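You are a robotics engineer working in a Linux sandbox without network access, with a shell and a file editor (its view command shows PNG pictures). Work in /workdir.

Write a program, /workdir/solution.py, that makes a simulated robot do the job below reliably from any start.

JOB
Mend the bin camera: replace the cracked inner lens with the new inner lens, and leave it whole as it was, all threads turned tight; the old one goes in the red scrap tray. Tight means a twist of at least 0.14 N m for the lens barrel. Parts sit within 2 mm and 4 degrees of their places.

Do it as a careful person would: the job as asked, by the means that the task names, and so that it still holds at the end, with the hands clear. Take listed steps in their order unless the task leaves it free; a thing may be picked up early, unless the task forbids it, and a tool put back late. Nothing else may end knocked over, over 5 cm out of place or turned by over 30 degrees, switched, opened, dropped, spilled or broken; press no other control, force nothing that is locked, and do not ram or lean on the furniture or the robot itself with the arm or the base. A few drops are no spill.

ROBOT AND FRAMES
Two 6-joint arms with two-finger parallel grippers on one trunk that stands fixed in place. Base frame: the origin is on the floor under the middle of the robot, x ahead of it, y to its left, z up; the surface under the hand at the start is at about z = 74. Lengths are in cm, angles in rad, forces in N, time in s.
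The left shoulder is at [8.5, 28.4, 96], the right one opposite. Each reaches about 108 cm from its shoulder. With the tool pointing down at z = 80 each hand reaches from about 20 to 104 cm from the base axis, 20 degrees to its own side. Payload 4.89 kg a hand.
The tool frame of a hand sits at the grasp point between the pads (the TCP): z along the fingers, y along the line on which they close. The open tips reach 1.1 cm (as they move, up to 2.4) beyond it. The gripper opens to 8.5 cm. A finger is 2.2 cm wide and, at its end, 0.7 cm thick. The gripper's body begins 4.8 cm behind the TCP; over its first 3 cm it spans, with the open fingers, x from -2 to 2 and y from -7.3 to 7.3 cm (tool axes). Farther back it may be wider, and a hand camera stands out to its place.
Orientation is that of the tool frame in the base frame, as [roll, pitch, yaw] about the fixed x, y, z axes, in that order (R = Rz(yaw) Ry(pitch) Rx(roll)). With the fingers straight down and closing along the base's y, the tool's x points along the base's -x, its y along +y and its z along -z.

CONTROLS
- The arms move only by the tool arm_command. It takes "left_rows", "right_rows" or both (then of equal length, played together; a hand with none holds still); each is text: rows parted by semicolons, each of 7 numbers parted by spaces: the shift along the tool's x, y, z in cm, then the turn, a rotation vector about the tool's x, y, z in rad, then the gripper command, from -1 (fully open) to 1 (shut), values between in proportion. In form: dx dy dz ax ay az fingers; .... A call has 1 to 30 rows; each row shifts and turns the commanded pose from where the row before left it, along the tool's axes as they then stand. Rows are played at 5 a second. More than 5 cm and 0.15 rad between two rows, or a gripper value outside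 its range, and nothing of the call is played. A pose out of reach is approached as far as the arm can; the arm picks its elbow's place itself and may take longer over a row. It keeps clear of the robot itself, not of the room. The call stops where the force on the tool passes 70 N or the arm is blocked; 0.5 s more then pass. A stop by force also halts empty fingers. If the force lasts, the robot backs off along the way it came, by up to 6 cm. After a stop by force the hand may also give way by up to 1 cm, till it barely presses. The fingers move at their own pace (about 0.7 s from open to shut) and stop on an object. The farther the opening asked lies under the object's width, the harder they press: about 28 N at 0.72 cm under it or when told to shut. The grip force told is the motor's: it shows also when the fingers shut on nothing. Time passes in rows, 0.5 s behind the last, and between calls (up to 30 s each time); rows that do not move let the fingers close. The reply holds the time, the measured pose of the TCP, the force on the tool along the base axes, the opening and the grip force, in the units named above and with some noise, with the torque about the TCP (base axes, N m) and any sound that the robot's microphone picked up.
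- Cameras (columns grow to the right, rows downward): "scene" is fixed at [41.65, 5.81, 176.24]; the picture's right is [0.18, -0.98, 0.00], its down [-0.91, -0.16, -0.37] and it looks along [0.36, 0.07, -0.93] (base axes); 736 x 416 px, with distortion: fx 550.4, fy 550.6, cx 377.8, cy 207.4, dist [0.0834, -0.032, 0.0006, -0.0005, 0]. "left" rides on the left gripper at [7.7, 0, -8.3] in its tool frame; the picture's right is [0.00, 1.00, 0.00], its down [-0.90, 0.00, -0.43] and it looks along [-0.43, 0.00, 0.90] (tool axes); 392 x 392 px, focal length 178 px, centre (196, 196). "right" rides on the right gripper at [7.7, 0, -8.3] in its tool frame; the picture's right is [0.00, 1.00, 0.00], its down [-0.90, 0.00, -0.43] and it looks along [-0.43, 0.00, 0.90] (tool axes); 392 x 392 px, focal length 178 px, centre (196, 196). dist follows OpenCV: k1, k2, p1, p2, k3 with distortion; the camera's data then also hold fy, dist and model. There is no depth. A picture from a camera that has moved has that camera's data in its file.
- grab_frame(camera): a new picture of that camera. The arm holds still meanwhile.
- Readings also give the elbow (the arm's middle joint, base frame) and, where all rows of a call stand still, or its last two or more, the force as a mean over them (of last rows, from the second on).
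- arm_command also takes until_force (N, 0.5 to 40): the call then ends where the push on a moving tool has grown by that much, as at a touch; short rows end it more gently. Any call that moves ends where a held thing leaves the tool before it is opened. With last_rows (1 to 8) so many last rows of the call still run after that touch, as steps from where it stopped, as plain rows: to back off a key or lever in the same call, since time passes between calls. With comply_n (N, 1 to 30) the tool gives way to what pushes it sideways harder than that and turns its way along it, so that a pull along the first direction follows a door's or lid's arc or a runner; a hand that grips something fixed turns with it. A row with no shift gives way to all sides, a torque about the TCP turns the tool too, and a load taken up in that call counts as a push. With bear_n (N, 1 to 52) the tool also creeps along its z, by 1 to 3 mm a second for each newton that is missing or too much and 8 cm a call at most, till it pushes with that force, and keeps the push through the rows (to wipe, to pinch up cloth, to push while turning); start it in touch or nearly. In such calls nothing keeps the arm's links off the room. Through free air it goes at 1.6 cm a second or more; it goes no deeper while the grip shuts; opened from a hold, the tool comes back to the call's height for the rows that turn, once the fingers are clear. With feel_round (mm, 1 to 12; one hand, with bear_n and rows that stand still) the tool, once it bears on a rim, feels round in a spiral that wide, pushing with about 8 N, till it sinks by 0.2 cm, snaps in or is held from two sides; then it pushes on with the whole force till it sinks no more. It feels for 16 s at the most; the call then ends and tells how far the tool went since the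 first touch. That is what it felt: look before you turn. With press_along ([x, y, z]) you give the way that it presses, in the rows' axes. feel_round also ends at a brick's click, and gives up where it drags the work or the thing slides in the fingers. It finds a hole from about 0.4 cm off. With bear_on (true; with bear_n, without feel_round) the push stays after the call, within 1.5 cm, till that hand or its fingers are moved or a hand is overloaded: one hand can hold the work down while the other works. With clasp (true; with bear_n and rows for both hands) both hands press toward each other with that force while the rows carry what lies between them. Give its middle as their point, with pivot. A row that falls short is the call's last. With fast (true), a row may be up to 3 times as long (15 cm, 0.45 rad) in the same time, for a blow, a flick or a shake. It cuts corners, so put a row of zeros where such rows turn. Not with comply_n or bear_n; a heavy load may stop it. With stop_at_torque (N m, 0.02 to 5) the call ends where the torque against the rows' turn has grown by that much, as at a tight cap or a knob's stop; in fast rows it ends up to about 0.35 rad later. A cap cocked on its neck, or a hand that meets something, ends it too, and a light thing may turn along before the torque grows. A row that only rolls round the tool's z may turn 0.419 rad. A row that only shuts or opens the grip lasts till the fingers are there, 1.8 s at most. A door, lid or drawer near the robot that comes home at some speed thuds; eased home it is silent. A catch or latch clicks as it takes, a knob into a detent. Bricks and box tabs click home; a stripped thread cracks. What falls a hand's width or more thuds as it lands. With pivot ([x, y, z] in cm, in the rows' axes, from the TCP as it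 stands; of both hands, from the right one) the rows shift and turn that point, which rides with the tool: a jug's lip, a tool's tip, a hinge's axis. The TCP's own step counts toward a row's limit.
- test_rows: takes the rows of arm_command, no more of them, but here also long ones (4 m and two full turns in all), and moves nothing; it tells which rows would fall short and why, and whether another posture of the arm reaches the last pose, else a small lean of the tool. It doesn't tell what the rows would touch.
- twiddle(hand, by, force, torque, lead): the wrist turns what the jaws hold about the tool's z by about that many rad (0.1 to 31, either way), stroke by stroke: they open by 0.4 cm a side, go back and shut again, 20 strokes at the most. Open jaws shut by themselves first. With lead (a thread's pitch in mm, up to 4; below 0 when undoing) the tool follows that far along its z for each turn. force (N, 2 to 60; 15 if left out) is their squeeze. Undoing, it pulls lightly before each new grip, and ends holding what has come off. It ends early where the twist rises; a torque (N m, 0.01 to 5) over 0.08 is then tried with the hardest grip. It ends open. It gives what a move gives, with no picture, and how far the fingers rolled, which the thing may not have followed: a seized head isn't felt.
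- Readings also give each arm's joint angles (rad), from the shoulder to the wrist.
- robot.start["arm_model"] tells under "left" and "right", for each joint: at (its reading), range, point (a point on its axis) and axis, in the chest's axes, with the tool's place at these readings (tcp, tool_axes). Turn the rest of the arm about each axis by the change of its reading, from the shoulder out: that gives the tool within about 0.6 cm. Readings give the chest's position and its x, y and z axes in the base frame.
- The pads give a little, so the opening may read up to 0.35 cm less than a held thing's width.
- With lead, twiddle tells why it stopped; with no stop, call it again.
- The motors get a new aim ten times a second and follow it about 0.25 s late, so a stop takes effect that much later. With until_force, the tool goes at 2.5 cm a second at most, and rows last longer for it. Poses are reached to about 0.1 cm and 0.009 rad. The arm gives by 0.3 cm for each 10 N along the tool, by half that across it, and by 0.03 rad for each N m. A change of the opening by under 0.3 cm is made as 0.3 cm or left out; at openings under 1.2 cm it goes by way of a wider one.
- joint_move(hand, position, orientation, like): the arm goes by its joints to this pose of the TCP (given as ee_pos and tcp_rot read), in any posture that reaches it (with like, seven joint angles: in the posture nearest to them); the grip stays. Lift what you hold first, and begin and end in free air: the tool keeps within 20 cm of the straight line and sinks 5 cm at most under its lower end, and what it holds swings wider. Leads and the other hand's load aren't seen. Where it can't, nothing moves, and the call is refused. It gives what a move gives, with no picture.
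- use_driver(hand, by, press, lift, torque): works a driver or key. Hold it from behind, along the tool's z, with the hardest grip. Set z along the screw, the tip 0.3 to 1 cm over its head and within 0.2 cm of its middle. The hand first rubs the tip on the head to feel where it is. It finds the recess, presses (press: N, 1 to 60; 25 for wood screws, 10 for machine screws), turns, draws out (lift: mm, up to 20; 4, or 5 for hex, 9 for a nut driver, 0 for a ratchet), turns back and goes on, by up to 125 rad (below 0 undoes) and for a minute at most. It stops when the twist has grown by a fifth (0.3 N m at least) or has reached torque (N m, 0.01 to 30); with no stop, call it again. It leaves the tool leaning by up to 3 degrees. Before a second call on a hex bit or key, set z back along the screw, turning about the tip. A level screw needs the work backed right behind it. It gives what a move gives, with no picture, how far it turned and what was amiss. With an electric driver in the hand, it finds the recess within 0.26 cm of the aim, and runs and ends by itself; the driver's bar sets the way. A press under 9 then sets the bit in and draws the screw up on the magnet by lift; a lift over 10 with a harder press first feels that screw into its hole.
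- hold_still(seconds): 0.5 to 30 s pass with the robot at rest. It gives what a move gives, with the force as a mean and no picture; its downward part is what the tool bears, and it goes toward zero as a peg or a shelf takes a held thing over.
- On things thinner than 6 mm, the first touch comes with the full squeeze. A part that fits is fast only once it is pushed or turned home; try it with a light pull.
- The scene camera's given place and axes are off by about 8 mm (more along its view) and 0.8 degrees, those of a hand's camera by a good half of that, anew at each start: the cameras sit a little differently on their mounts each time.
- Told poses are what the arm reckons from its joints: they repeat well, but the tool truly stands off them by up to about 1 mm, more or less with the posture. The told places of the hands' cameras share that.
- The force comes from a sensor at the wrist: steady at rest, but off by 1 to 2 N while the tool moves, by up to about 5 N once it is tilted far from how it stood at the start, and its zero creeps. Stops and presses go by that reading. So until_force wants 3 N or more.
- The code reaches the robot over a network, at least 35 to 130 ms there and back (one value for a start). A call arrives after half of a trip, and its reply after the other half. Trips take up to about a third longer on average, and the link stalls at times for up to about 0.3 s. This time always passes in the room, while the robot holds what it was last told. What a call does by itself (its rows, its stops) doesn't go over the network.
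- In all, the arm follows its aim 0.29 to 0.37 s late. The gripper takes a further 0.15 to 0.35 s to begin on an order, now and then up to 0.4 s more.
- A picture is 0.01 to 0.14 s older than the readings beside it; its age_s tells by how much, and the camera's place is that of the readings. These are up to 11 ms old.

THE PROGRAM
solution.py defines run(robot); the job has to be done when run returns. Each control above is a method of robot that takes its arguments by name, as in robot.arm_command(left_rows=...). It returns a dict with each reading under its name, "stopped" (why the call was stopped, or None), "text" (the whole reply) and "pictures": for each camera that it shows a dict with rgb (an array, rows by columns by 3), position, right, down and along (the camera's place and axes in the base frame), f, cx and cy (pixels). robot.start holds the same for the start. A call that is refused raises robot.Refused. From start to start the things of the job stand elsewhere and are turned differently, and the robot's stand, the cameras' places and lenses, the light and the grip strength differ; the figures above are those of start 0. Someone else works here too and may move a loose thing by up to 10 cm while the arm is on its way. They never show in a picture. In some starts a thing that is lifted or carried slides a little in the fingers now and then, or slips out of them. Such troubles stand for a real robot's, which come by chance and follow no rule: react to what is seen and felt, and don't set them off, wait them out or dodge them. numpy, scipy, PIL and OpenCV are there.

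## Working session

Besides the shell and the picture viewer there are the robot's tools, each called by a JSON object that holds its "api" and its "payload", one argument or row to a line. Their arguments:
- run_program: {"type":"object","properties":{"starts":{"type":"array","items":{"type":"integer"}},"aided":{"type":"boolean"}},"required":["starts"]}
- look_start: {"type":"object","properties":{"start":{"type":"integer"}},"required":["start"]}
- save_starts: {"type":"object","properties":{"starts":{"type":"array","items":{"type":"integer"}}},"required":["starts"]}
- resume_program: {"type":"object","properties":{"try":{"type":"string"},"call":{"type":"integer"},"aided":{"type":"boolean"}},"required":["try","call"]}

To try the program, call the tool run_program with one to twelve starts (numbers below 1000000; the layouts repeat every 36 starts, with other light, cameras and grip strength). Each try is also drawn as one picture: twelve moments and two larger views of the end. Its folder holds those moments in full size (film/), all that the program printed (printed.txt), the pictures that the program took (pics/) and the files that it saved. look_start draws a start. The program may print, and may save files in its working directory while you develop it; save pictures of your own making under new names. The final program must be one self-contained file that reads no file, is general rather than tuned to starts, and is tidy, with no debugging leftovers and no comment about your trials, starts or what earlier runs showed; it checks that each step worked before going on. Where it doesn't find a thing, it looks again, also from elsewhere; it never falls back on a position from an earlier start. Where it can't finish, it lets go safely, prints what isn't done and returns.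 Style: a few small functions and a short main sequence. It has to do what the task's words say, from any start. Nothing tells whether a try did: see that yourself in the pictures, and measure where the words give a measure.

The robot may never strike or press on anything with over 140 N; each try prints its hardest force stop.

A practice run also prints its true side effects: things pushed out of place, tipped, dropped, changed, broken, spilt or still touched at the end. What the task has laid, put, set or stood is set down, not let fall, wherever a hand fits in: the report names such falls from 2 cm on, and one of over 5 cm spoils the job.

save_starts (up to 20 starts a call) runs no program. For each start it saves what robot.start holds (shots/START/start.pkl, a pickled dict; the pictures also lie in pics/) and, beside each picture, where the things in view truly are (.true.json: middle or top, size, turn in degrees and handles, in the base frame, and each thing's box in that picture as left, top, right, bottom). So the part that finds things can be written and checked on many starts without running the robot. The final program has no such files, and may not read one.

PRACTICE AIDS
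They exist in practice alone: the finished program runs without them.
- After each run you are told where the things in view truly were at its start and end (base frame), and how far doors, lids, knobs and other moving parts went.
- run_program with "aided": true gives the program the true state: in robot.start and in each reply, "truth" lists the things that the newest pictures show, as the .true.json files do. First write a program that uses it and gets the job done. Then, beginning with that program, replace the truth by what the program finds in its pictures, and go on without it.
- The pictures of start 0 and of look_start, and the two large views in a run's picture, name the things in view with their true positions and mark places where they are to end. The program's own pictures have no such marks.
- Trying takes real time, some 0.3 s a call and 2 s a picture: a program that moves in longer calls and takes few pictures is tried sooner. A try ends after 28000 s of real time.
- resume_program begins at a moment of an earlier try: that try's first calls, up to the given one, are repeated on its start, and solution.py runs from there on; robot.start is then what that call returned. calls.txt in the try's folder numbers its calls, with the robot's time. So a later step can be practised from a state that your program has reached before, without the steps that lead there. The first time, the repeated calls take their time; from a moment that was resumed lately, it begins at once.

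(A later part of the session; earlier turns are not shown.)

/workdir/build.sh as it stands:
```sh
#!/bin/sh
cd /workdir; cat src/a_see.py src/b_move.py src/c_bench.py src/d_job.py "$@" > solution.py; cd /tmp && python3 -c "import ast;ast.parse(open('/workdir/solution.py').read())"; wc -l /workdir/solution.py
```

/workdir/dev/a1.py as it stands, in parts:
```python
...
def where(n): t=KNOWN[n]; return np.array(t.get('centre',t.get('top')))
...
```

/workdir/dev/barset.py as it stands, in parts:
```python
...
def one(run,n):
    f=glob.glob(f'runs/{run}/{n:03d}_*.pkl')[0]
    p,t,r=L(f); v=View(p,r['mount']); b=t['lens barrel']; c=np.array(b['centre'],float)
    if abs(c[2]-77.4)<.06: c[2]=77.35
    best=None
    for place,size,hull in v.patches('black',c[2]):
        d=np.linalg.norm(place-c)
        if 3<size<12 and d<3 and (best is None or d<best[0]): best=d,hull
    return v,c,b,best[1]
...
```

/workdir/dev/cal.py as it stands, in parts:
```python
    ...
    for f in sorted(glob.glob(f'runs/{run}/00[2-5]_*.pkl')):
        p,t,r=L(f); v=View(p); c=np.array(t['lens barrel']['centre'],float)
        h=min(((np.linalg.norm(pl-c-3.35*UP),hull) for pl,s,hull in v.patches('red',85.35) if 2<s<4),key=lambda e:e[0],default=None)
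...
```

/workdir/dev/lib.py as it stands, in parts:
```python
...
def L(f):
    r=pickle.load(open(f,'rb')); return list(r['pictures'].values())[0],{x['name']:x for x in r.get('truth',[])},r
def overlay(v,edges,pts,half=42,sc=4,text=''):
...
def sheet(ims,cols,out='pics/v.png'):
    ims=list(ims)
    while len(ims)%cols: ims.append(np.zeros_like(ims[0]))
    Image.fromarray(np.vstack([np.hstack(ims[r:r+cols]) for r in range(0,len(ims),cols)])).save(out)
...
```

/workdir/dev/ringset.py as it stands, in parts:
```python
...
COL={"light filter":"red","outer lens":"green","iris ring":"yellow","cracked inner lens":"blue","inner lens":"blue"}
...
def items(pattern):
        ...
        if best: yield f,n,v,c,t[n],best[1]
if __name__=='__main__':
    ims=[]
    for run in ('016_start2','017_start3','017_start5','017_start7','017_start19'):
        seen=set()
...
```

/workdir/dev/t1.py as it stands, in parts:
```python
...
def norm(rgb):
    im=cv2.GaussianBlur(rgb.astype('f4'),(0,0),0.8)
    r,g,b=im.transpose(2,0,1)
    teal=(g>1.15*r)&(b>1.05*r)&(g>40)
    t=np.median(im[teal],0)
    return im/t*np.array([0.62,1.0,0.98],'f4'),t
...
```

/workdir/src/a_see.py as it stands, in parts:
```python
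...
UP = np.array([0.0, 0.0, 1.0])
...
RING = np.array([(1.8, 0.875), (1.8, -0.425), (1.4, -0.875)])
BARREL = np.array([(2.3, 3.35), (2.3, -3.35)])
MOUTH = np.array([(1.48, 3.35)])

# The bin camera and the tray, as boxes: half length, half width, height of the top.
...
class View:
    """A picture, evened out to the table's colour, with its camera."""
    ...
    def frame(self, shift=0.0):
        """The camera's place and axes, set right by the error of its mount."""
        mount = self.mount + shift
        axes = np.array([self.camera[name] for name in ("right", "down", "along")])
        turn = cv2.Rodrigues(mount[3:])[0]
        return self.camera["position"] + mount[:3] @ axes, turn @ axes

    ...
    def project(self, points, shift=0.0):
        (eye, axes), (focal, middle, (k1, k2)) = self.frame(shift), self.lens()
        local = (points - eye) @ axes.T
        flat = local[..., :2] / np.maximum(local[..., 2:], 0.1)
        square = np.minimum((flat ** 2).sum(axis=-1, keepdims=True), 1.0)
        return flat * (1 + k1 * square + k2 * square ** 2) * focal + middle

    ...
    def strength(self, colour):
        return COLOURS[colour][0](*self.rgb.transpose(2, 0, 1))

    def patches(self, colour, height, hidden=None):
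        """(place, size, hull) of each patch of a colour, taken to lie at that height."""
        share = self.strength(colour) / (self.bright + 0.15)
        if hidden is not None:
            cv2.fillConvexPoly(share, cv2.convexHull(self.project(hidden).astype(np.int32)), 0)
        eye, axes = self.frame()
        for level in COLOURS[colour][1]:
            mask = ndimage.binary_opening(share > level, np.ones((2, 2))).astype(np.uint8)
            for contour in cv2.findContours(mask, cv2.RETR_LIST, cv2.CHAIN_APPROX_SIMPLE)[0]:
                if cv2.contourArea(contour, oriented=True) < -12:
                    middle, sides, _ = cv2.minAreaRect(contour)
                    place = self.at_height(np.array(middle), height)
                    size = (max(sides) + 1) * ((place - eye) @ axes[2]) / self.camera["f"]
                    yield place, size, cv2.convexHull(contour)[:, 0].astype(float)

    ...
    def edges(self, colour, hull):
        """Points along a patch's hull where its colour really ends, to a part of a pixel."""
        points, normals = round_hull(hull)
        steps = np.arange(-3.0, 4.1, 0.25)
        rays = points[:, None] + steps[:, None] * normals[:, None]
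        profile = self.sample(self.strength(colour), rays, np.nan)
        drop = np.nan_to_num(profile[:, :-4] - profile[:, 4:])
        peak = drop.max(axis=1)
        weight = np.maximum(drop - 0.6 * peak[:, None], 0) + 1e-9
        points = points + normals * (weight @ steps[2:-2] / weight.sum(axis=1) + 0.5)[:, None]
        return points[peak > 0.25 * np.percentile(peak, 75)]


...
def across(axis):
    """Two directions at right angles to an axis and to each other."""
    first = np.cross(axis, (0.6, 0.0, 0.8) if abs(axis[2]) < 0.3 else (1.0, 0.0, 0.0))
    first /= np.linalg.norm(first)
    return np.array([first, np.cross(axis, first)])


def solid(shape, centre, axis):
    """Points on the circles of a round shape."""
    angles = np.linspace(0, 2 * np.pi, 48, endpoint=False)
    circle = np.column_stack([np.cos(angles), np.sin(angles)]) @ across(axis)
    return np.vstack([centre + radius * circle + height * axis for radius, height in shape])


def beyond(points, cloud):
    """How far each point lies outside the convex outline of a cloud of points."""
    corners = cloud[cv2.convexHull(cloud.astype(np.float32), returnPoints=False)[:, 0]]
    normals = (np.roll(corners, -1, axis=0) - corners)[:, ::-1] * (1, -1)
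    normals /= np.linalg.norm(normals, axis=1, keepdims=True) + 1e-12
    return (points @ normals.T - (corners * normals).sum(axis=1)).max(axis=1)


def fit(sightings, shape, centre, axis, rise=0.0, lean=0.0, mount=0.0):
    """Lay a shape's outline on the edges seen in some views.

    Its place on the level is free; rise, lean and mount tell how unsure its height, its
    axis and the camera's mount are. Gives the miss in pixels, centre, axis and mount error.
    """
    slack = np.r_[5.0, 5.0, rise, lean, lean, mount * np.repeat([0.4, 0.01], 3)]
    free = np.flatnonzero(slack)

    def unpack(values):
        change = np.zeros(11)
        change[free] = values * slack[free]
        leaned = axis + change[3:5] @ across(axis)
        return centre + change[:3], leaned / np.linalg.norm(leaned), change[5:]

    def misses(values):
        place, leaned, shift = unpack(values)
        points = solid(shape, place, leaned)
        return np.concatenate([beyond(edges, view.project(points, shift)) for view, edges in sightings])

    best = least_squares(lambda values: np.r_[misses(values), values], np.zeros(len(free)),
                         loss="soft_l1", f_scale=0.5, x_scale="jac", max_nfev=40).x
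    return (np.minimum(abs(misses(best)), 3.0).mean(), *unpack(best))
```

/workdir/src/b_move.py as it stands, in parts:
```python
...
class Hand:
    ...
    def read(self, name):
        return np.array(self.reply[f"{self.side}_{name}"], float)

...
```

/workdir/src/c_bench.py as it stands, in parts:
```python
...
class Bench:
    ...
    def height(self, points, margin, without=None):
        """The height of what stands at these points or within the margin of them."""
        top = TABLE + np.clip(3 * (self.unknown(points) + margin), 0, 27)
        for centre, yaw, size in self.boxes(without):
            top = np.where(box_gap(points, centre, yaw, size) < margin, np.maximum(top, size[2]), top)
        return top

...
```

View /workdir/pics/v.png

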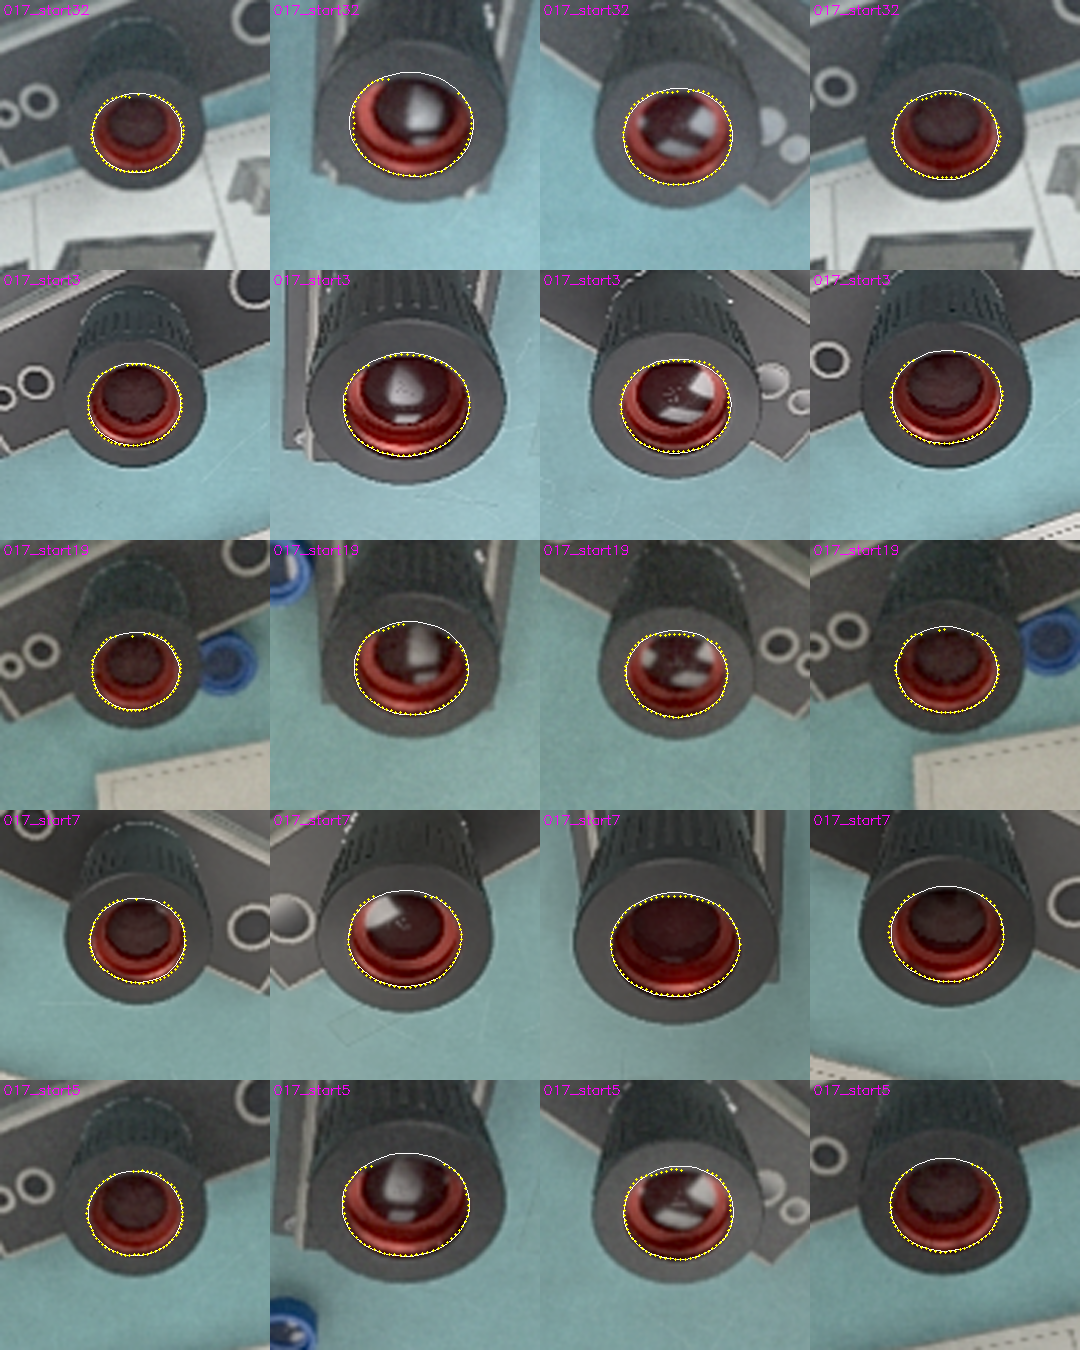

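```bash
cd /workdir && cat > dev/bench_fit.py <<'EOF'
import sys; sys.path.insert(0,'dev')
from ringset import *
def fit2(sightings, shape, centre, axis, rise=0.0, lean=0.0, mount=0.0, mode='band', grow=0.2):
    slack = np.r_[5.0, 5.0, rise, lean, lean, mount * np.repeat([0.4, 0.01], 3), grow]
    free = np.flatnonzero(slack)
    heights = solid(shape, centre, axis)[:, 2]
    upper = heights >= min(centre[2], heights.max()) - 1e-6
    def unpack(values):
        change = np.zeros(12); change[free] = values * slack[free]
        leaned = axis + change[3:5] @ across(axis)
        return centre + change[:3], leaned / np.linalg.norm(leaned), change[5:11], change[11]
    def misses(values):
        place, leaned, shift, blur = unpack(values)
        points = solid(shape, place, leaned); out=[]
        for view, edges in sightings:
            uv=view.project(points, shift)
            a=beyond(edges,uv)-blur
            if mode!='full':
                b=beyond(edges,uv[upper])-blur
                a=np.clip(0,a,b) if mode=='band' else np.where(abs(a)<abs(b),a,b)
            out.append(a)
        return np.concatenate(out)
    best = least_squares(lambda values: np.r_[misses(values), values], np.zeros(len(free)), loss="soft_l1", f_scale=0.5, x_scale="jac", max_nfev=40).x
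    return (np.minimum(abs(misses(best)), 3.0).mean(), *unpack(best))
if __name__=='__main__':
  D={}
  for run in ('016_start2','017_start3','017_start5','017_start7','017_start19'):
    D[run]=[(f,n,v,c,t,v.edges(COL[n],hull)) for f,n,v,c,t,hull in items(f'runs/{run}/0[0-5]*.pkl') if t['tilt']<2 and 'study' not in f]
  for mode,grow in (('full',0),('full',.2),('band',0),('band',.2),('near',0),('near',.2)):
    print(mode,grow)
    allE=[]
    for run,d in D.items():
        cal=[x for x in d if 'calibrate-light' in x[0]][:4]
        for x in d: x[2].mount=np.zeros(6)
        side=cal[0][2].camera
        m,cc,_,mount,bl=fit2([(x[2],x[5]) for x in cal],RING,cal[0][3],UP,mount=1.,mode=mode,grow=grow)
        E=[]
        for f,n,v,c,t,e in d:
            if L(f)[2]['side']!=L(cal[0][0])[2]['side'] or 'calib' in f: continue
            v.mount=mount
            mm,c2,_,_,b=fit2([(v,e)],RING,c,UP,mode=mode,grow=grow)
            ax=v.frame()[1][0]; fw=np.cross(UP,ax)
            E.append((mm,(c2-c)@ax,(c2-c)@fw,b))
        E=np.array(E); allE.append(E)
        print('  ',run,'cal %.2f'%m,(cc-cal[0][3])[:2],mount[:3],'blur %.2f'%bl,'n',len(E),'miss mean/max %.2f %.2f'%(E[:,0].mean(),E[:,0].max()),'err mean',E[:,1:3].mean(0),'sd',E[:,1:3].std(0),'max',abs(E[:,1:3]).max(0),'blur',E[:,3].min().round(2),E[:,3].max().round(2))
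EOF
python3 dev/bench_fit.py
```

```text
full 0
   016_start2 cal 0.48 [-0.07  0.04] [ 0.44  0.18 -0.6 ] blur 0.00 n 36 miss mean/max 0.41 0.77 err mean [-0.02  0.05] sd [0.03 0.05] max [0.08 0.15] blur 0.0 0.0
   017_start3 cal 0.48 [-0.03 -0.02] [-0.41  0.06 -0.02] blur 0.00 n 32 miss mean/max 0.47 0.79 err mean [-0.05  0.01] sd [0.04 0.06] max [0.13 0.14] blur 0.0 0.0
   017_start5 cal 0.53 [-0.04  0.01] [-0.21 -0.06  0.05] blur 0.00 n 25 miss mean/max 0.44 0.73 err mean [-0.01  0.01] sd [0.03 0.05] max [0.06 0.1 ] blur 0.0 0.0
   017_start7 cal 0.44 [0.   0.05] [0.02 0.08 0.35] blur 0.00 n 36 miss mean/max 0.50 1.51 err mean [ 0.06 -0.01] sd [0.04 0.08] max [0.13 0.26] blur 0.0 0.0
   017_start19 cal 0.55 [-0.   -0.01] [ 0.25  0.03 -1.22] blur 0.00 n 12 miss mean/max 0.53 0.93 err mean [-0.01 -0.  ] sd [0.05 0.04] max [0.09 0.09] blur 0.0 0.0
full 0.2
   016_start2 cal 0.48 [-0.07  0.04] [ 0.44  0.21 -0.56] blur -0.07 n 36 miss mean/max 0.38 0.78 err mean [-0.02  0.05] sd [0.03 0.05] max [0.08 0.15] blur -0.4 0.18
   017_start3 cal 0.47 [-0.03 -0.02] [-0.41  0.08  0.02] blur -0.06 n 32 miss mean/max 0.44 0.78 err mean [-0.05  0.01] sd [0.04 0.06] max [0.13 0.15] blur -0.48 0.27
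   017_start5 cal 0.53 [-0.04  0.01] [-0.21 -0.05  0.07] blur -0.03 n 25 miss mean/max 0.39 0.70 err mean [-0.01  0.01] sd [0.03 0.04] max [0.05 0.09] blur -0.29 0.32
   017_start7 cal 0.44 [0.   0.05] [0.02 0.08 0.36] blur -0.02 n 36 miss mean/max 0.46 1.58 err mean [ 0.06 -0.02] sd [0.04 0.09] max [0.13 0.27] blur -1.74 0.34
   017_start19 cal 0.55 [-0.   -0.01] [ 0.25  0.01 -1.25] blur 0.05 n 12 miss mean/max 0.46 0.65 err mean [-0.01  0.  ] sd [0.05 0.04] max [0.09 0.09] blur -0.05 0.63
band 0
   016_start2 cal 0.10 [-0.08  0.05] [ 0.45  0.28 -0.37] blur 0.00 n 36 miss mean/max 0.13 0.51 err mean [-0.02  0.05] sd [0.03 0.05] max [0.07 0.14] blur 0.0 0.0
   017_start3 cal 0.09 [-0.04 -0.02] [-0.39  0.19  0.22] blur 0.00 n 32 miss mean/max 0.15 0.54 err mean [-0.04  0.02] sd [0.04 0.05] max [0.11 0.14] blur 0.0 0.0
   017_start5 cal 0.14 [-0.04  0.01] [-0.17  0.06  0.33] blur 0.00 n 25 miss mean/max 0.13 0.27 err mean [0.01 0.03] sd [0.03 0.05] max [0.07 0.11] blur 0.0 0.0
   017_start7 cal 0.11 [-0.01  0.04] [0.06 0.18 0.54] blur 0.00 n 36 miss mean/max 0.13 0.59 err mean [ 0.07 -0.  ] sd [0.04 0.08] max [0.14 0.21] blur 0.0 0.0
   017_start19 cal 0.19 [-0.01 -0.01] [ 0.21  0.25 -0.91] blur 0.00 n 12 miss mean/max 0.15 0.34 err mean [-0.01 -0.02] sd [0.05 0.05] max [0.09 0.09] blur 0.0 0.0
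band 0.2
   016_start2 cal 0.07 [-0.08  0.05] [ 0.47  0.05 -0.56] blur 0.38 n 36 miss mean/max 0.10 0.52 err mean [-0.02  0.05] sd [0.03 0.04] max [0.07 0.13] blur 0.0 0.62
   017_start3 cal 0.06 [-0.04 -0.02] [-0.43  0.02  0.03] blur 0.38 n 32 miss mean/max 0.10 0.55 err mean [-0.05 -0.01] sd [0.04 0.05] max [0.12 0.12] blur -0.05 0.57
   017_start5 cal 0.11 [-0.04  0.01] [-0.22 -0.22  0.06] blur 0.53 n 25 miss mean/max 0.10 0.22 err mean [-0.01  0.  ] sd [0.03 0.04] max [0.05 0.09] blur 0.1 0.79
   017_start7 cal 0.08 [-0.    0.05] [0.05 0.02 0.38] blur 0.40 n 36 miss mean/max 0.11 0.59 err mean [ 0.06 -0.02] sd [0.04 0.07] max [0.14 0.17] blur 0.01 0.76
   017_start19 cal 0.14 [-0.   -0.02] [ 0.22 -0.06 -1.21] blur 0.59 n 12 miss mean/max 0.11 0.20 err mean [-0.01 -0.01] sd [0.05 0.05] max [0.09 0.09] blur 0.21 0.93
near 0
   016_start2 cal 0.38 [-0.06  0.04] [ 0.48  0.32 -0.48] blur 0.00 n 36 miss mean/max 0.33 0.62 err mean [-0.01  0.03] sd [0.03 0.04] max [0.08 0.13] blur 0.0 0.0
   017_start3 cal 0.40 [-0.02 -0.03] [-0.4   0.14  0.06] blur 0.00 n 32 miss mean/max 0.37 0.78 err mean [-0.05  0.01] sd [0.04 0.05] max [0.14 0.12] blur 0.0 0.0
   017_start5 cal 0.47 [-0.02  0.01] [-0.16  0.14  0.2 ] blur 0.00 n 25 miss mean/max 0.42 0.58 err mean [ 0.01 -0.02] sd [0.03 0.05] max [0.06 0.12] blur 0.0 0.0
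   017_start7 cal 0.39 [0.01 0.06] [0.01 0.16 0.42] blur 0.00 n 36 miss mean/max 0.40 0.70 err mean [ 0.07 -0.01] sd [0.04 0.07] max [0.15 0.19] blur 0.0 0.0
   017_start19 cal 0.52 [ 0.01 -0.02] [ 0.25  0.24 -1.05] blur 0.00 n 12 miss mean/max 0.47 0.73 err mean [-0.01 -0.03] sd [0.05 0.04] max [0.1  0.09] blur 0.0 0.0
near 0.2
   016_start2 cal 0.38 [-0.06  0.04] [ 0.48  0.32 -0.49] blur 0.02 n 36 miss mean/max 0.29 0.62 err mean [-0.01  0.03] sd [0.03 0.04] max [0.08 0.13] blur -0.3 0.18
   017_start3 cal 0.40 [-0.02 -0.03] [-0.4   0.14  0.06] blur -0.00 n 32 miss mean/max 0.30 0.71 err mean [-0.05  0.02] sd [0.04 0.05] max [0.13 0.12] blur -0.26 0.85
   017_start5 cal 0.47 [-0.02  0.01] [-0.17  0.13  0.19] blur 0.02 n 25 miss mean/max 0.33 0.45 err mean [ 0.01 -0.02] sd [0.03 0.05] max [0.07 0.12] blur -0.45 0.35
   017_start7 cal 0.39 [0.01 0.06] [0.01 0.15 0.4 ] blur 0.05 n 36 miss mean/max 0.33 0.73 err mean [ 0.07 -0.  ] sd [0.04 0.07] max [0.15 0.18] blur -0.19 0.66
   017_start19 cal 0.51 [ 0.01 -0.02] [ 0.26  0.17 -1.16] blur 0.16 n 12 miss mean/max 0.40 0.53 err mean [-0.01 -0.03] sd [0.05 0.04] max [0.1  0.09] blur -0.12 0.75
```

```bash
cd /workdir && cat > dev/mouth.py <<'EOF'
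import sys; sys.path.insert(0,'dev')
from lib import *
ims=[]
for run,ns in (('017_start3',(6,7,56,57,58,59,72,5)),('016_start2',(6,7,60,61,62,63)),('017_start7',(6,7)),('017_start19',(6,7)),('017_start5',(6,7))):
    for n in ns:
        f=glob.glob(f'runs/{run}/{n:03d}_*.pkl')[0]
        p,t,r=L(f); v=View(p,r['mount']); c=np.array(t['lens barrel']['centre'],float)
        col='red' if abs(c[2]-82)<0.5 else 'hollow'
        hs=[(np.linalg.norm(pl-c-3.35*UP)+2*abs(s-2.96),hull) for pl,s,hull in v.patches(col,c[2]+3.35) if 2<s<4]
        if not hs: print('none',f); continue
        h=min(hs,key=lambda e:e[0]); e=v.edges(col,h[1])
        m,cc,a,_=fit([(v,e)],MOUTH,c,UP)
        ims.append(overlay(v,e,solid(MOUTH,c,UP),48,3,f'{run[4:]} {f.split("/")[-1][:8]} {m:.2f}'))
sheet(ims,5)
EOF
python3 dev/mouth.py
```

```text
(no output)
```

View /workdir/pics/v.png

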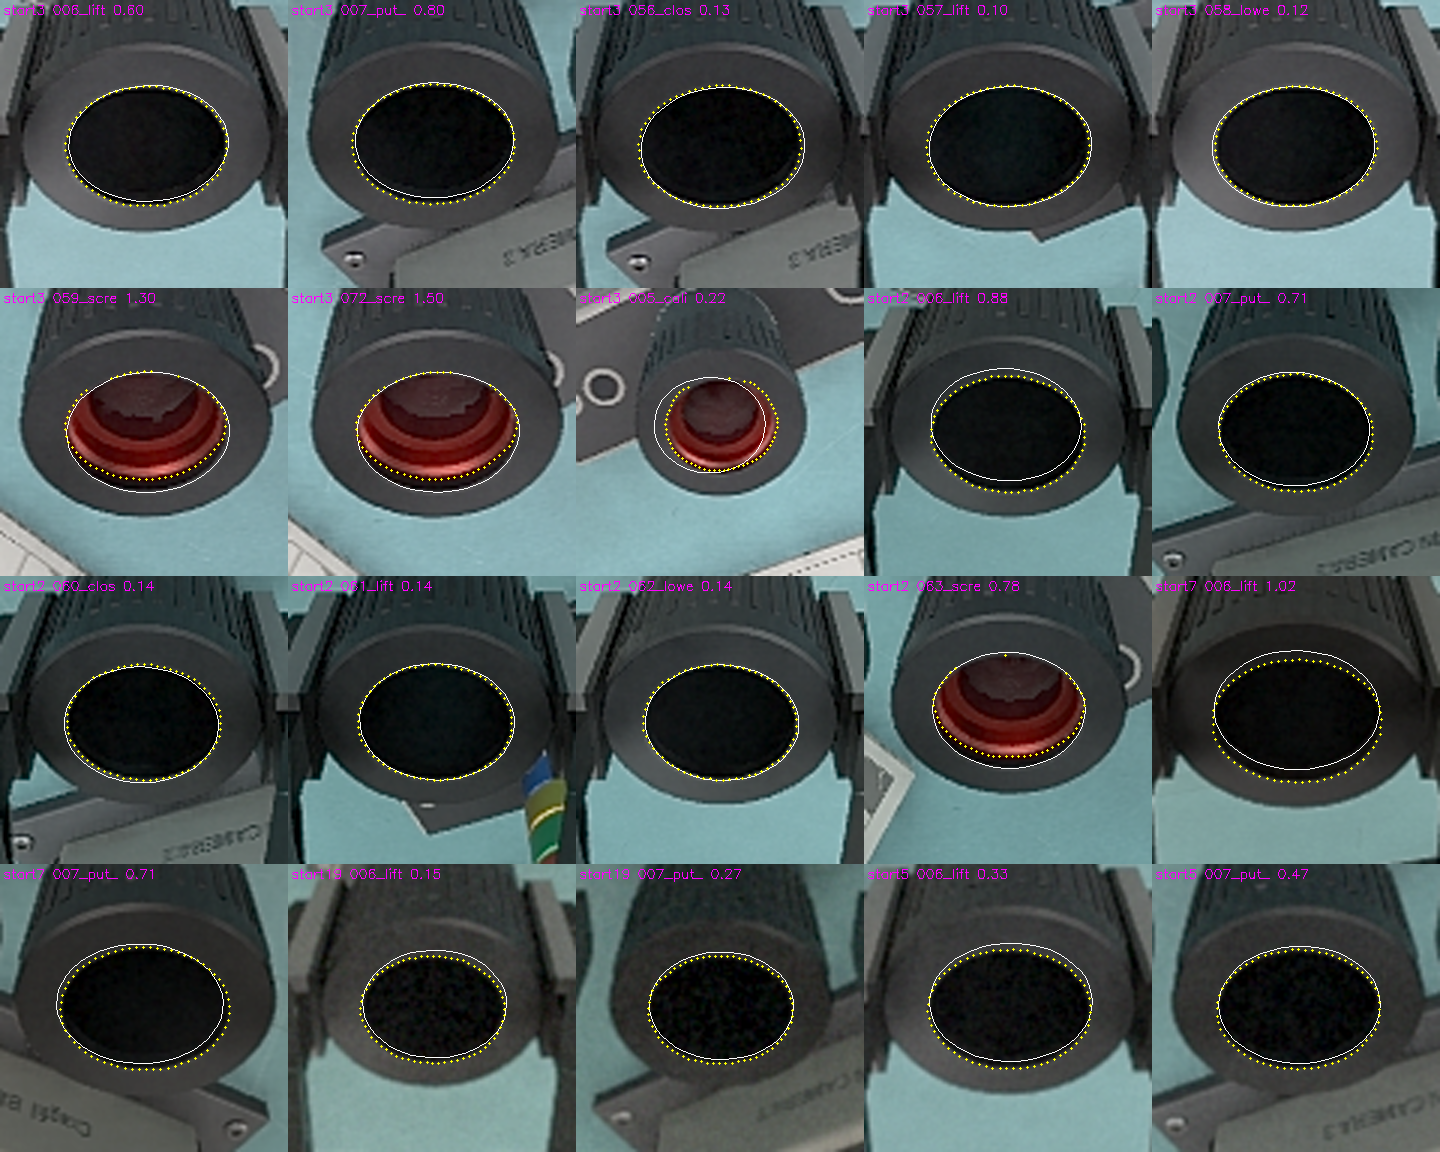

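```bash
cd /workdir && cp -r src src_v1 && python3 - <<'EOF'
import re
s=open('src/a_see.py').read()
s=s.replace('''MOUTH = np.array([(1.48, 3.35)])
''','''MOUTH = np.array([(1.5, 3.35)])
THROAT = np.array([(1.5, 3.35), (1.5, 3.0)])  # the mouth with its depth, through which the filter shows
''')
s=s.replace('''    def patches(self, colour, height, hidden=None):
        """(place, size, hull) of each patch of a colour, taken to lie at that height."""
        share = self.strength(colour) / (self.bright + 0.15)
        if hidden is not None:
            cv2.fillConvexPoly(share, cv2.convexHull(self.project(hidden).astype(np.int32)), 0)
''','''    def patches(self, colour, height, hidden=()):
        """(place, size, hull) of each patch of a colour, taken to lie at that height."""
        share = self.strength(colour) / (self.bright + 0.15)
        for points in hidden:
            cv2.fillConvexPoly(share, cv2.convexHull(self.project(points).round().astype(np.int32)), 0)
        if colour == "black":  # bridge the bright band round the barrel
            share = ndimage.grey_closing(share, 7)
''')
s=s.replace("/ weight.sum(axis=1) + 0.5)[:, None]","/ weight.sum(axis=1))[:, None]")
s=s.replace('''def fit(sightings''','''def gaps(shape, edges, outline, upper):
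    """How far edges lie off a shape's outline. A ring's shaded wall may show its colour or not."""
    if shape is THROAT:
        return np.max([beyond(edges, circle) for circle in np.split(outline, 2)], axis=0)
    whole = beyond(edges, outline)
    return np.clip(0, whole, beyond(edges, outline[upper])) if shape is RING else whole


def fit(sightings''')
s=s.replace('''    free = np.flatnonzero(slack)
''','''    free, upper = np.flatnonzero(slack), solid(shape, np.zeros(3), axis)[:, 2] > 0
''')
s=s.replace("[beyond(edges, view.project(points, shift)) for view, edges in sightings]","[gaps(shape, edges, view.project(points, shift), upper) for view, edges in sightings]")
open('src/a_see.py','w').write(s)
EOF
cat > dev/mouth2.py <<'EOF'
import sys; sys.path.insert(0,'dev')
import lib
from ringset import *
def mouth(f,mount):
    p,t,r=L(f); v=View(p,mount); c=np.array(t['lens barrel']['centre'],float)
    if abs(c[2]-77.4)<.06: c[2]=77.35
    col='red' if abs(c[2]-82)<0.5 else 'hollow'
    hs=[(np.linalg.norm(pl-c-3.35*UP)+2*abs(s-2.96),hull) for pl,s,hull in v.patches(col,c[2]+3.35) if 2<s<4]
    return v,v.edges(col,min(hs,key=lambda e:e[0])[1]),c,col
R={}
for run,ns in (('017_start3',(7,56,59,72,92)),('016_start2',(7,60,63)),('017_start7',(7,)),('017_start19',(7,)),('017_start5',(7,))):
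    cal=[(v,v.edges('red',h),c) for f,n,v,c,t,h in items(f'runs/{run}/*calibrate-light.pkl')][:4]
    m,cc,_,mount=fit([x[:2] for x in cal],RING,cal[0][2],UP,mount=1.) if not [setattr(x[0],'mount',np.zeros(6)) for x in cal][0] else 0
    print(run,'ring cal',round(m,2),cc-cal[0][2],mount[:3],mount[3:]*100)
    R[run]=mount,[mouth(glob.glob(f'runs/{run}/{n:03d}_*.pkl')[0],mount) for n in (2,3,4,5)+ns]
for rad,low in ((1.5,3.0),(1.47,3.0),(1.53,3.0),(1.5,3.1),(1.5,2.9)):
    MOUTH[0,0]=rad; THROAT[:,0]=rad; THROAT[1,1]=low; print(rad,low)
    for run,(mount,d) in R.items():
        out=[]
        for v,e,c,col in d:
            v.mount=mount
            m,cc,_,_=fit([(v,e)],THROAT if col=='red' else MOUTH,c,UP)
            fw=np.cross(UP,v.frame()[1][0]); out.append(f'{col[0]}{m:.2f}/{(cc-c)@fw:+.2f}')
        for x in d[:4]: x[0].mount=np.zeros(6)
        m,cc,_,mo=fit([x[:2] for x in d[:4]],THROAT,d[0][2],UP,mount=1.)
        print('  ',run[4:],' '.join(out),'| cal %.2f'%m,(cc-d[0][2])[:2],(mo-mount)[:3])
EOF
python3 dev/mouth2.py
```

```text
017_start3 ring cal 0.06 [-0.04 -0.02  0.  ] [-0.44 -0.03 -0.02] [ 0.05 -0.58 -0.35]
016_start2 ring cal 0.07 [-0.08  0.05  0.  ] [ 0.47 -0.01 -0.62] [ 0.21 -0.4  -0.09]
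017_start7 ring cal 0.07 [-0.    0.05  0.  ] [ 0.05 -0.03  0.34] [0.81 0.75 0.24]
017_start19 ring cal 0.15 [-0.01 -0.02  0.  ] [ 0.22 -0.02 -1.17] [-0.11 -0.72 -0.15]
017_start5 ring cal 0.11 [-0.04  0.01  0.  ] [-0.22 -0.2   0.08] [-0.53 -0.16 -0.29]
1.5 3.0
   start3 r0.24/-0.04 r0.25/-0.06 r0.36/-0.08 r0.23/-0.07 h0.49/-0.08 h0.52/-0.06 r0.19/-0.06 r0.16/-0.07 r0.23/-0.07 | cal 0.29 [-0.01 -0.03] [ 0.05 -0.12  0.04]
   start2 r0.21/+0.01 r0.37/-0.09 r0.34/-0.04 r0.19/-0.02 h0.47/-0.02 h0.47/+0.01 r0.15/-0.06 | cal 0.29 [-0.02  0.03] [ 0.07 -0.04  0.01]
   start7 r0.32/-0.09 r0.41/-0.17 r0.21/+0.01 r0.27/-0.09 h0.50/-0.09 | cal 0.33 [-0.03  0.1 ] [ 0.   -0.03  0.04]
   start19 r0.30/-0.05 r0.32/-0.07 r0.38/-0.06 r0.27/-0.09 h0.61/-0.09 | cal 0.33 [ 0.02 -0.01] [ 0.1  -0.06  0.09]
   start5 r0.20/-0.02 r0.37/-0.12 r0.48/-0.07 r0.29/-0.08 h0.57/-0.06 | cal 0.34 [-0.01  0.03] [ 0.02 -0.03  0.09]
1.47 3.0
   start3 r0.35/-0.04 r0.45/-0.06 r0.44/-0.08 r0.41/-0.08 h0.08/-0.06 h0.11/-0.04 r0.59/-0.07 r0.50/-0.06 r0.62/-0.08 | cal 0.28 [-0.01 -0.04] [ 0.08 -0.01  0.28]
   start2 r0.31/-0.00 r0.44/-0.11 r0.39/-0.05 r0.32/-0.04 h0.09/-0.01 h0.09/+0.02 r0.38/-0.07 | cal 0.28 [-0.02  0.02] [0.03 0.09 0.24]
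   start7 r0.46/-0.09 r0.58/-0.18 r0.42/+0.02 r0.47/-0.11 h0.08/-0.07 | cal 0.32 [-0.03  0.11] [-0.    0.09  0.26]
   start19 r0.46/-0.06 r0.43/-0.08 r0.51/-0.07 r0.46/-0.11 h0.23/-0.08 | cal 0.32 [ 0.02 -0.02] [0.07 0.08 0.35]
   start5 r0.41/-0.01 r0.53/-0.14 r0.55/-0.07 r0.49/-0.10 h0.14/-0.05 | cal 0.32 [-0.01  0.03] [0.04 0.16 0.3 ]
1.53 3.0
   start3 r0.32/-0.04 r0.40/-0.06 r0.46/-0.08 r0.28/-0.06 h0.91/-0.11 h0.94/-0.08 r0.29/-0.06 r0.40/-0.07 r0.27/-0.07 | cal 0.31 [-0.01 -0.03] [ 0.01 -0.26 -0.18]
   start2 r0.31/+0.02 r0.45/-0.07 r0.48/-0.03 r0.29/-0.00 h0.87/-0.04 h0.87/-0.02 r0.37/-0.04 | cal 0.32 [-0.02  0.03] [ 0.1  -0.21 -0.22]
   start7 r0.32/-0.08 r0.37/-0.16 r0.39/+0.01 r0.32/-0.08 h0.92/-0.12 | cal 0.34 [-0.03  0.1 ] [ 0.01 -0.17 -0.17]
   start19 r0.31/-0.05 r0.43/-0.06 r0.40/-0.05 r0.31/-0.08 h0.98/-0.12 | cal 0.35 [ 0.01 -0.  ] [ 0.12 -0.19 -0.16]
   start5 r0.26/-0.01 r0.37/-0.11 r0.53/-0.06 r0.25/-0.06 h0.97/-0.09 | cal 0.37 [-0.01  0.03] [-0.   -0.18 -0.11]
1.5 3.1
   start3 r0.26/-0.01 r0.41/-0.02 r0.42/-0.04 r0.22/-0.03 h0.49/-0.08 h0.52/-0.06 r0.51/+0.00 r0.62/-0.01 r0.49/-0.01 | cal 0.26 [-0.01 -0.03] [ 0.03 -0.22 -0.15]
   start2 r0.24/+0.05 r0.41/-0.02 r0.44/+0.01 r0.23/+0.04 h0.47/-0.02 h0.47/+0.01 r0.43/+0.04 | cal 0.26 [-0.02  0.03] [ 0.1  -0.14 -0.19]
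   start7 r0.27/-0.05 r0.31/-0.11 r0.43/+0.05 r0.25/-0.04 h0.50/-0.09 | cal 0.30 [-0.02  0.1 ] [ 0.02 -0.14 -0.15]
   start19 r0.27/-0.01 r0.41/-0.01 r0.37/-0.01 r0.26/-0.04 h0.61/-0.09 | cal 0.31 [ 0.01 -0.01] [ 0.11 -0.13 -0.12]
   start5 r0.18/+0.02 r0.31/-0.05 r0.48/-0.01 r0.18/-0.02 h0.57/-0.06 | cal 0.30 [-0.01  0.03] [ 0.01 -0.11 -0.09]
1.5 2.9
   start3 r0.32/-0.07 r0.53/-0.10 r0.46/-0.11 r0.38/-0.12 h0.49/-0.08 h0.52/-0.06 r0.81/-0.14 r0.72/-0.13 r0.83/-0.15 | cal 0.32 [-0.01 -0.03] [ 0.07 -0.04  0.25]
   start2 r0.30/-0.03 r0.51/-0.17 r0.42/-0.08 r0.32/-0.08 h0.47/-0.02 h0.47/+0.01 r0.44/-0.15 | cal 0.33 [-0.02  0.03] [0.04 0.03 0.21]
   start7 r0.43/-0.13 r0.59/-0.22 r0.51/-0.03 r0.44/-0.15 h0.50/-0.09 | cal 0.36 [-0.03  0.11] [-0.01  0.06  0.24]
   start19 r0.41/-0.09 r0.49/-0.13 r0.50/-0.10 r0.43/-0.14 h0.61/-0.09 | cal 0.37 [ 0.02 -0.02] [0.09 0.03 0.31]
   start5 r0.35/-0.05 r0.58/-0.20 r0.60/-0.11 r0.48/-0.15 h0.57/-0.06 | cal 0.38 [-0.01  0.03] [0.03 0.09 0.28]
```

```bash
cd /workdir && python3 - <<'EOF'
s=open('dev/mouth2.py').read()
s=s.replace("((1.5,3.0),(1.47,3.0),(1.53,3.0),(1.5,3.1),(1.5,2.9))","((1.47,3.3),(1.47,3.4))").replace("MOUTH[0,0]=rad; THROAT[:,0]=rad; THROAT[1,1]=low;","MOUTH[0]=rad,low; THROAT[:,1]=low,low-.35;")
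open('dev/mouth2.py','w').write(s)
EOF
python3 dev/mouth2.py | tail -12; grep -n "slid" -B6 runs/017_start7/log.txt | cut -c1-170 | head -24
```

```text
1.47 3.3
   start3 r0.25/-0.07 r0.28/-0.10 r0.36/-0.11 r0.25/-0.10 h0.10/-0.12 h0.10/-0.09 r0.30/-0.12 r0.21/-0.12 r0.33/-0.13 | cal 0.29 [-0.01 -0.03] [ 0.05 -0.14  0.09]
   start2 r0.22/-0.02 r0.38/-0.13 r0.33/-0.08 r0.20/-0.05 h0.11/-0.05 h0.09/-0.03 r0.18/-0.11 | cal 0.29 [-0.02  0.03] [ 0.07 -0.06  0.05]
   start7 r0.34/-0.11 r0.43/-0.20 r0.23/-0.03 r0.30/-0.13 h0.12/-0.13 | cal 0.33 [-0.03  0.1 ] [ 0.   -0.05  0.08]
   start19 r0.31/-0.08 r0.32/-0.11 r0.39/-0.10 r0.28/-0.13 h0.14/-0.12 | cal 0.33 [ 0.02 -0.01] [ 0.1  -0.08  0.14]
   start5 r0.22/-0.04 r0.40/-0.16 r0.48/-0.10 r0.33/-0.12 h0.07/-0.10 | cal 0.34 [-0.01  0.03] [ 0.02 -0.05  0.14]
1.47 3.4
   start3 r0.24/-0.02 r0.23/-0.03 r0.36/-0.05 r0.21/-0.04 h0.21/-0.01 h0.25/+0.01 r0.14/-0.01 r0.18/-0.01 r0.18/-0.02 | cal 0.29 [-0.01 -0.03] [ 0.05 -0.1   0.  ]
   start2 r0.22/+0.03 r0.37/-0.05 r0.35/-0.01 r0.19/+0.02 h0.19/+0.04 h0.19/+0.07 r0.18/-0.01 | cal 0.29 [-0.02  0.03] [ 0.07 -0.02 -0.04]
   start7 r0.31/-0.06 r0.39/-0.14 r0.21/+0.05 r0.26/-0.06 h0.22/-0.02 | cal 0.33 [-0.03  0.1 ] [ 0.   -0.01 -0.01]
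   start19 r0.30/-0.03 r0.32/-0.03 r0.38/-0.03 r0.26/-0.06 h0.34/-0.03 | cal 0.33 [ 0.02 -0.01] [ 0.1  -0.03  0.05]
   start5 r0.19/+0.01 r0.36/-0.08 r0.48/-0.04 r0.27/-0.04 h0.29/+0.00 | cal 0.34 [-0.01  0.03] [ 0.02 -0.    0.05]
107- 211  361.6      > r {'until_force': 5} [64.97, 5.35, 76.95] F [0.3, -0.1, 0.1] Mz -0.02 w 6.4  
108- 212  361.6      see#47 light filter away 0.12 miss 0.65 err [-0.06  0.12 -0.03] true [65.1  5.1 74.9] tilt 0 axis [0. 0. 1.]
109- 213  362.8    close_on r light filter
110- 215  364.6      see#48 light filter away 0.03 miss 0.54 err [-0.08  0.09 -0.03] true [65.1  5.1 74.9] tilt 0 axis [0. 0. 1.]
111- 215  364.6    lower_on r light filter [77.44 -4.87 84.1 ] 0.48
112- 218  371.1      see#49 light filter away 0.21 miss 0.82 err [-0.03  0.05 -0.02] true [77.3 -5.  86. ] tilt 0 axis [0. 0. 1.]
113: 218  371.1      !! Mishap the light filter has slid in the fingers
```

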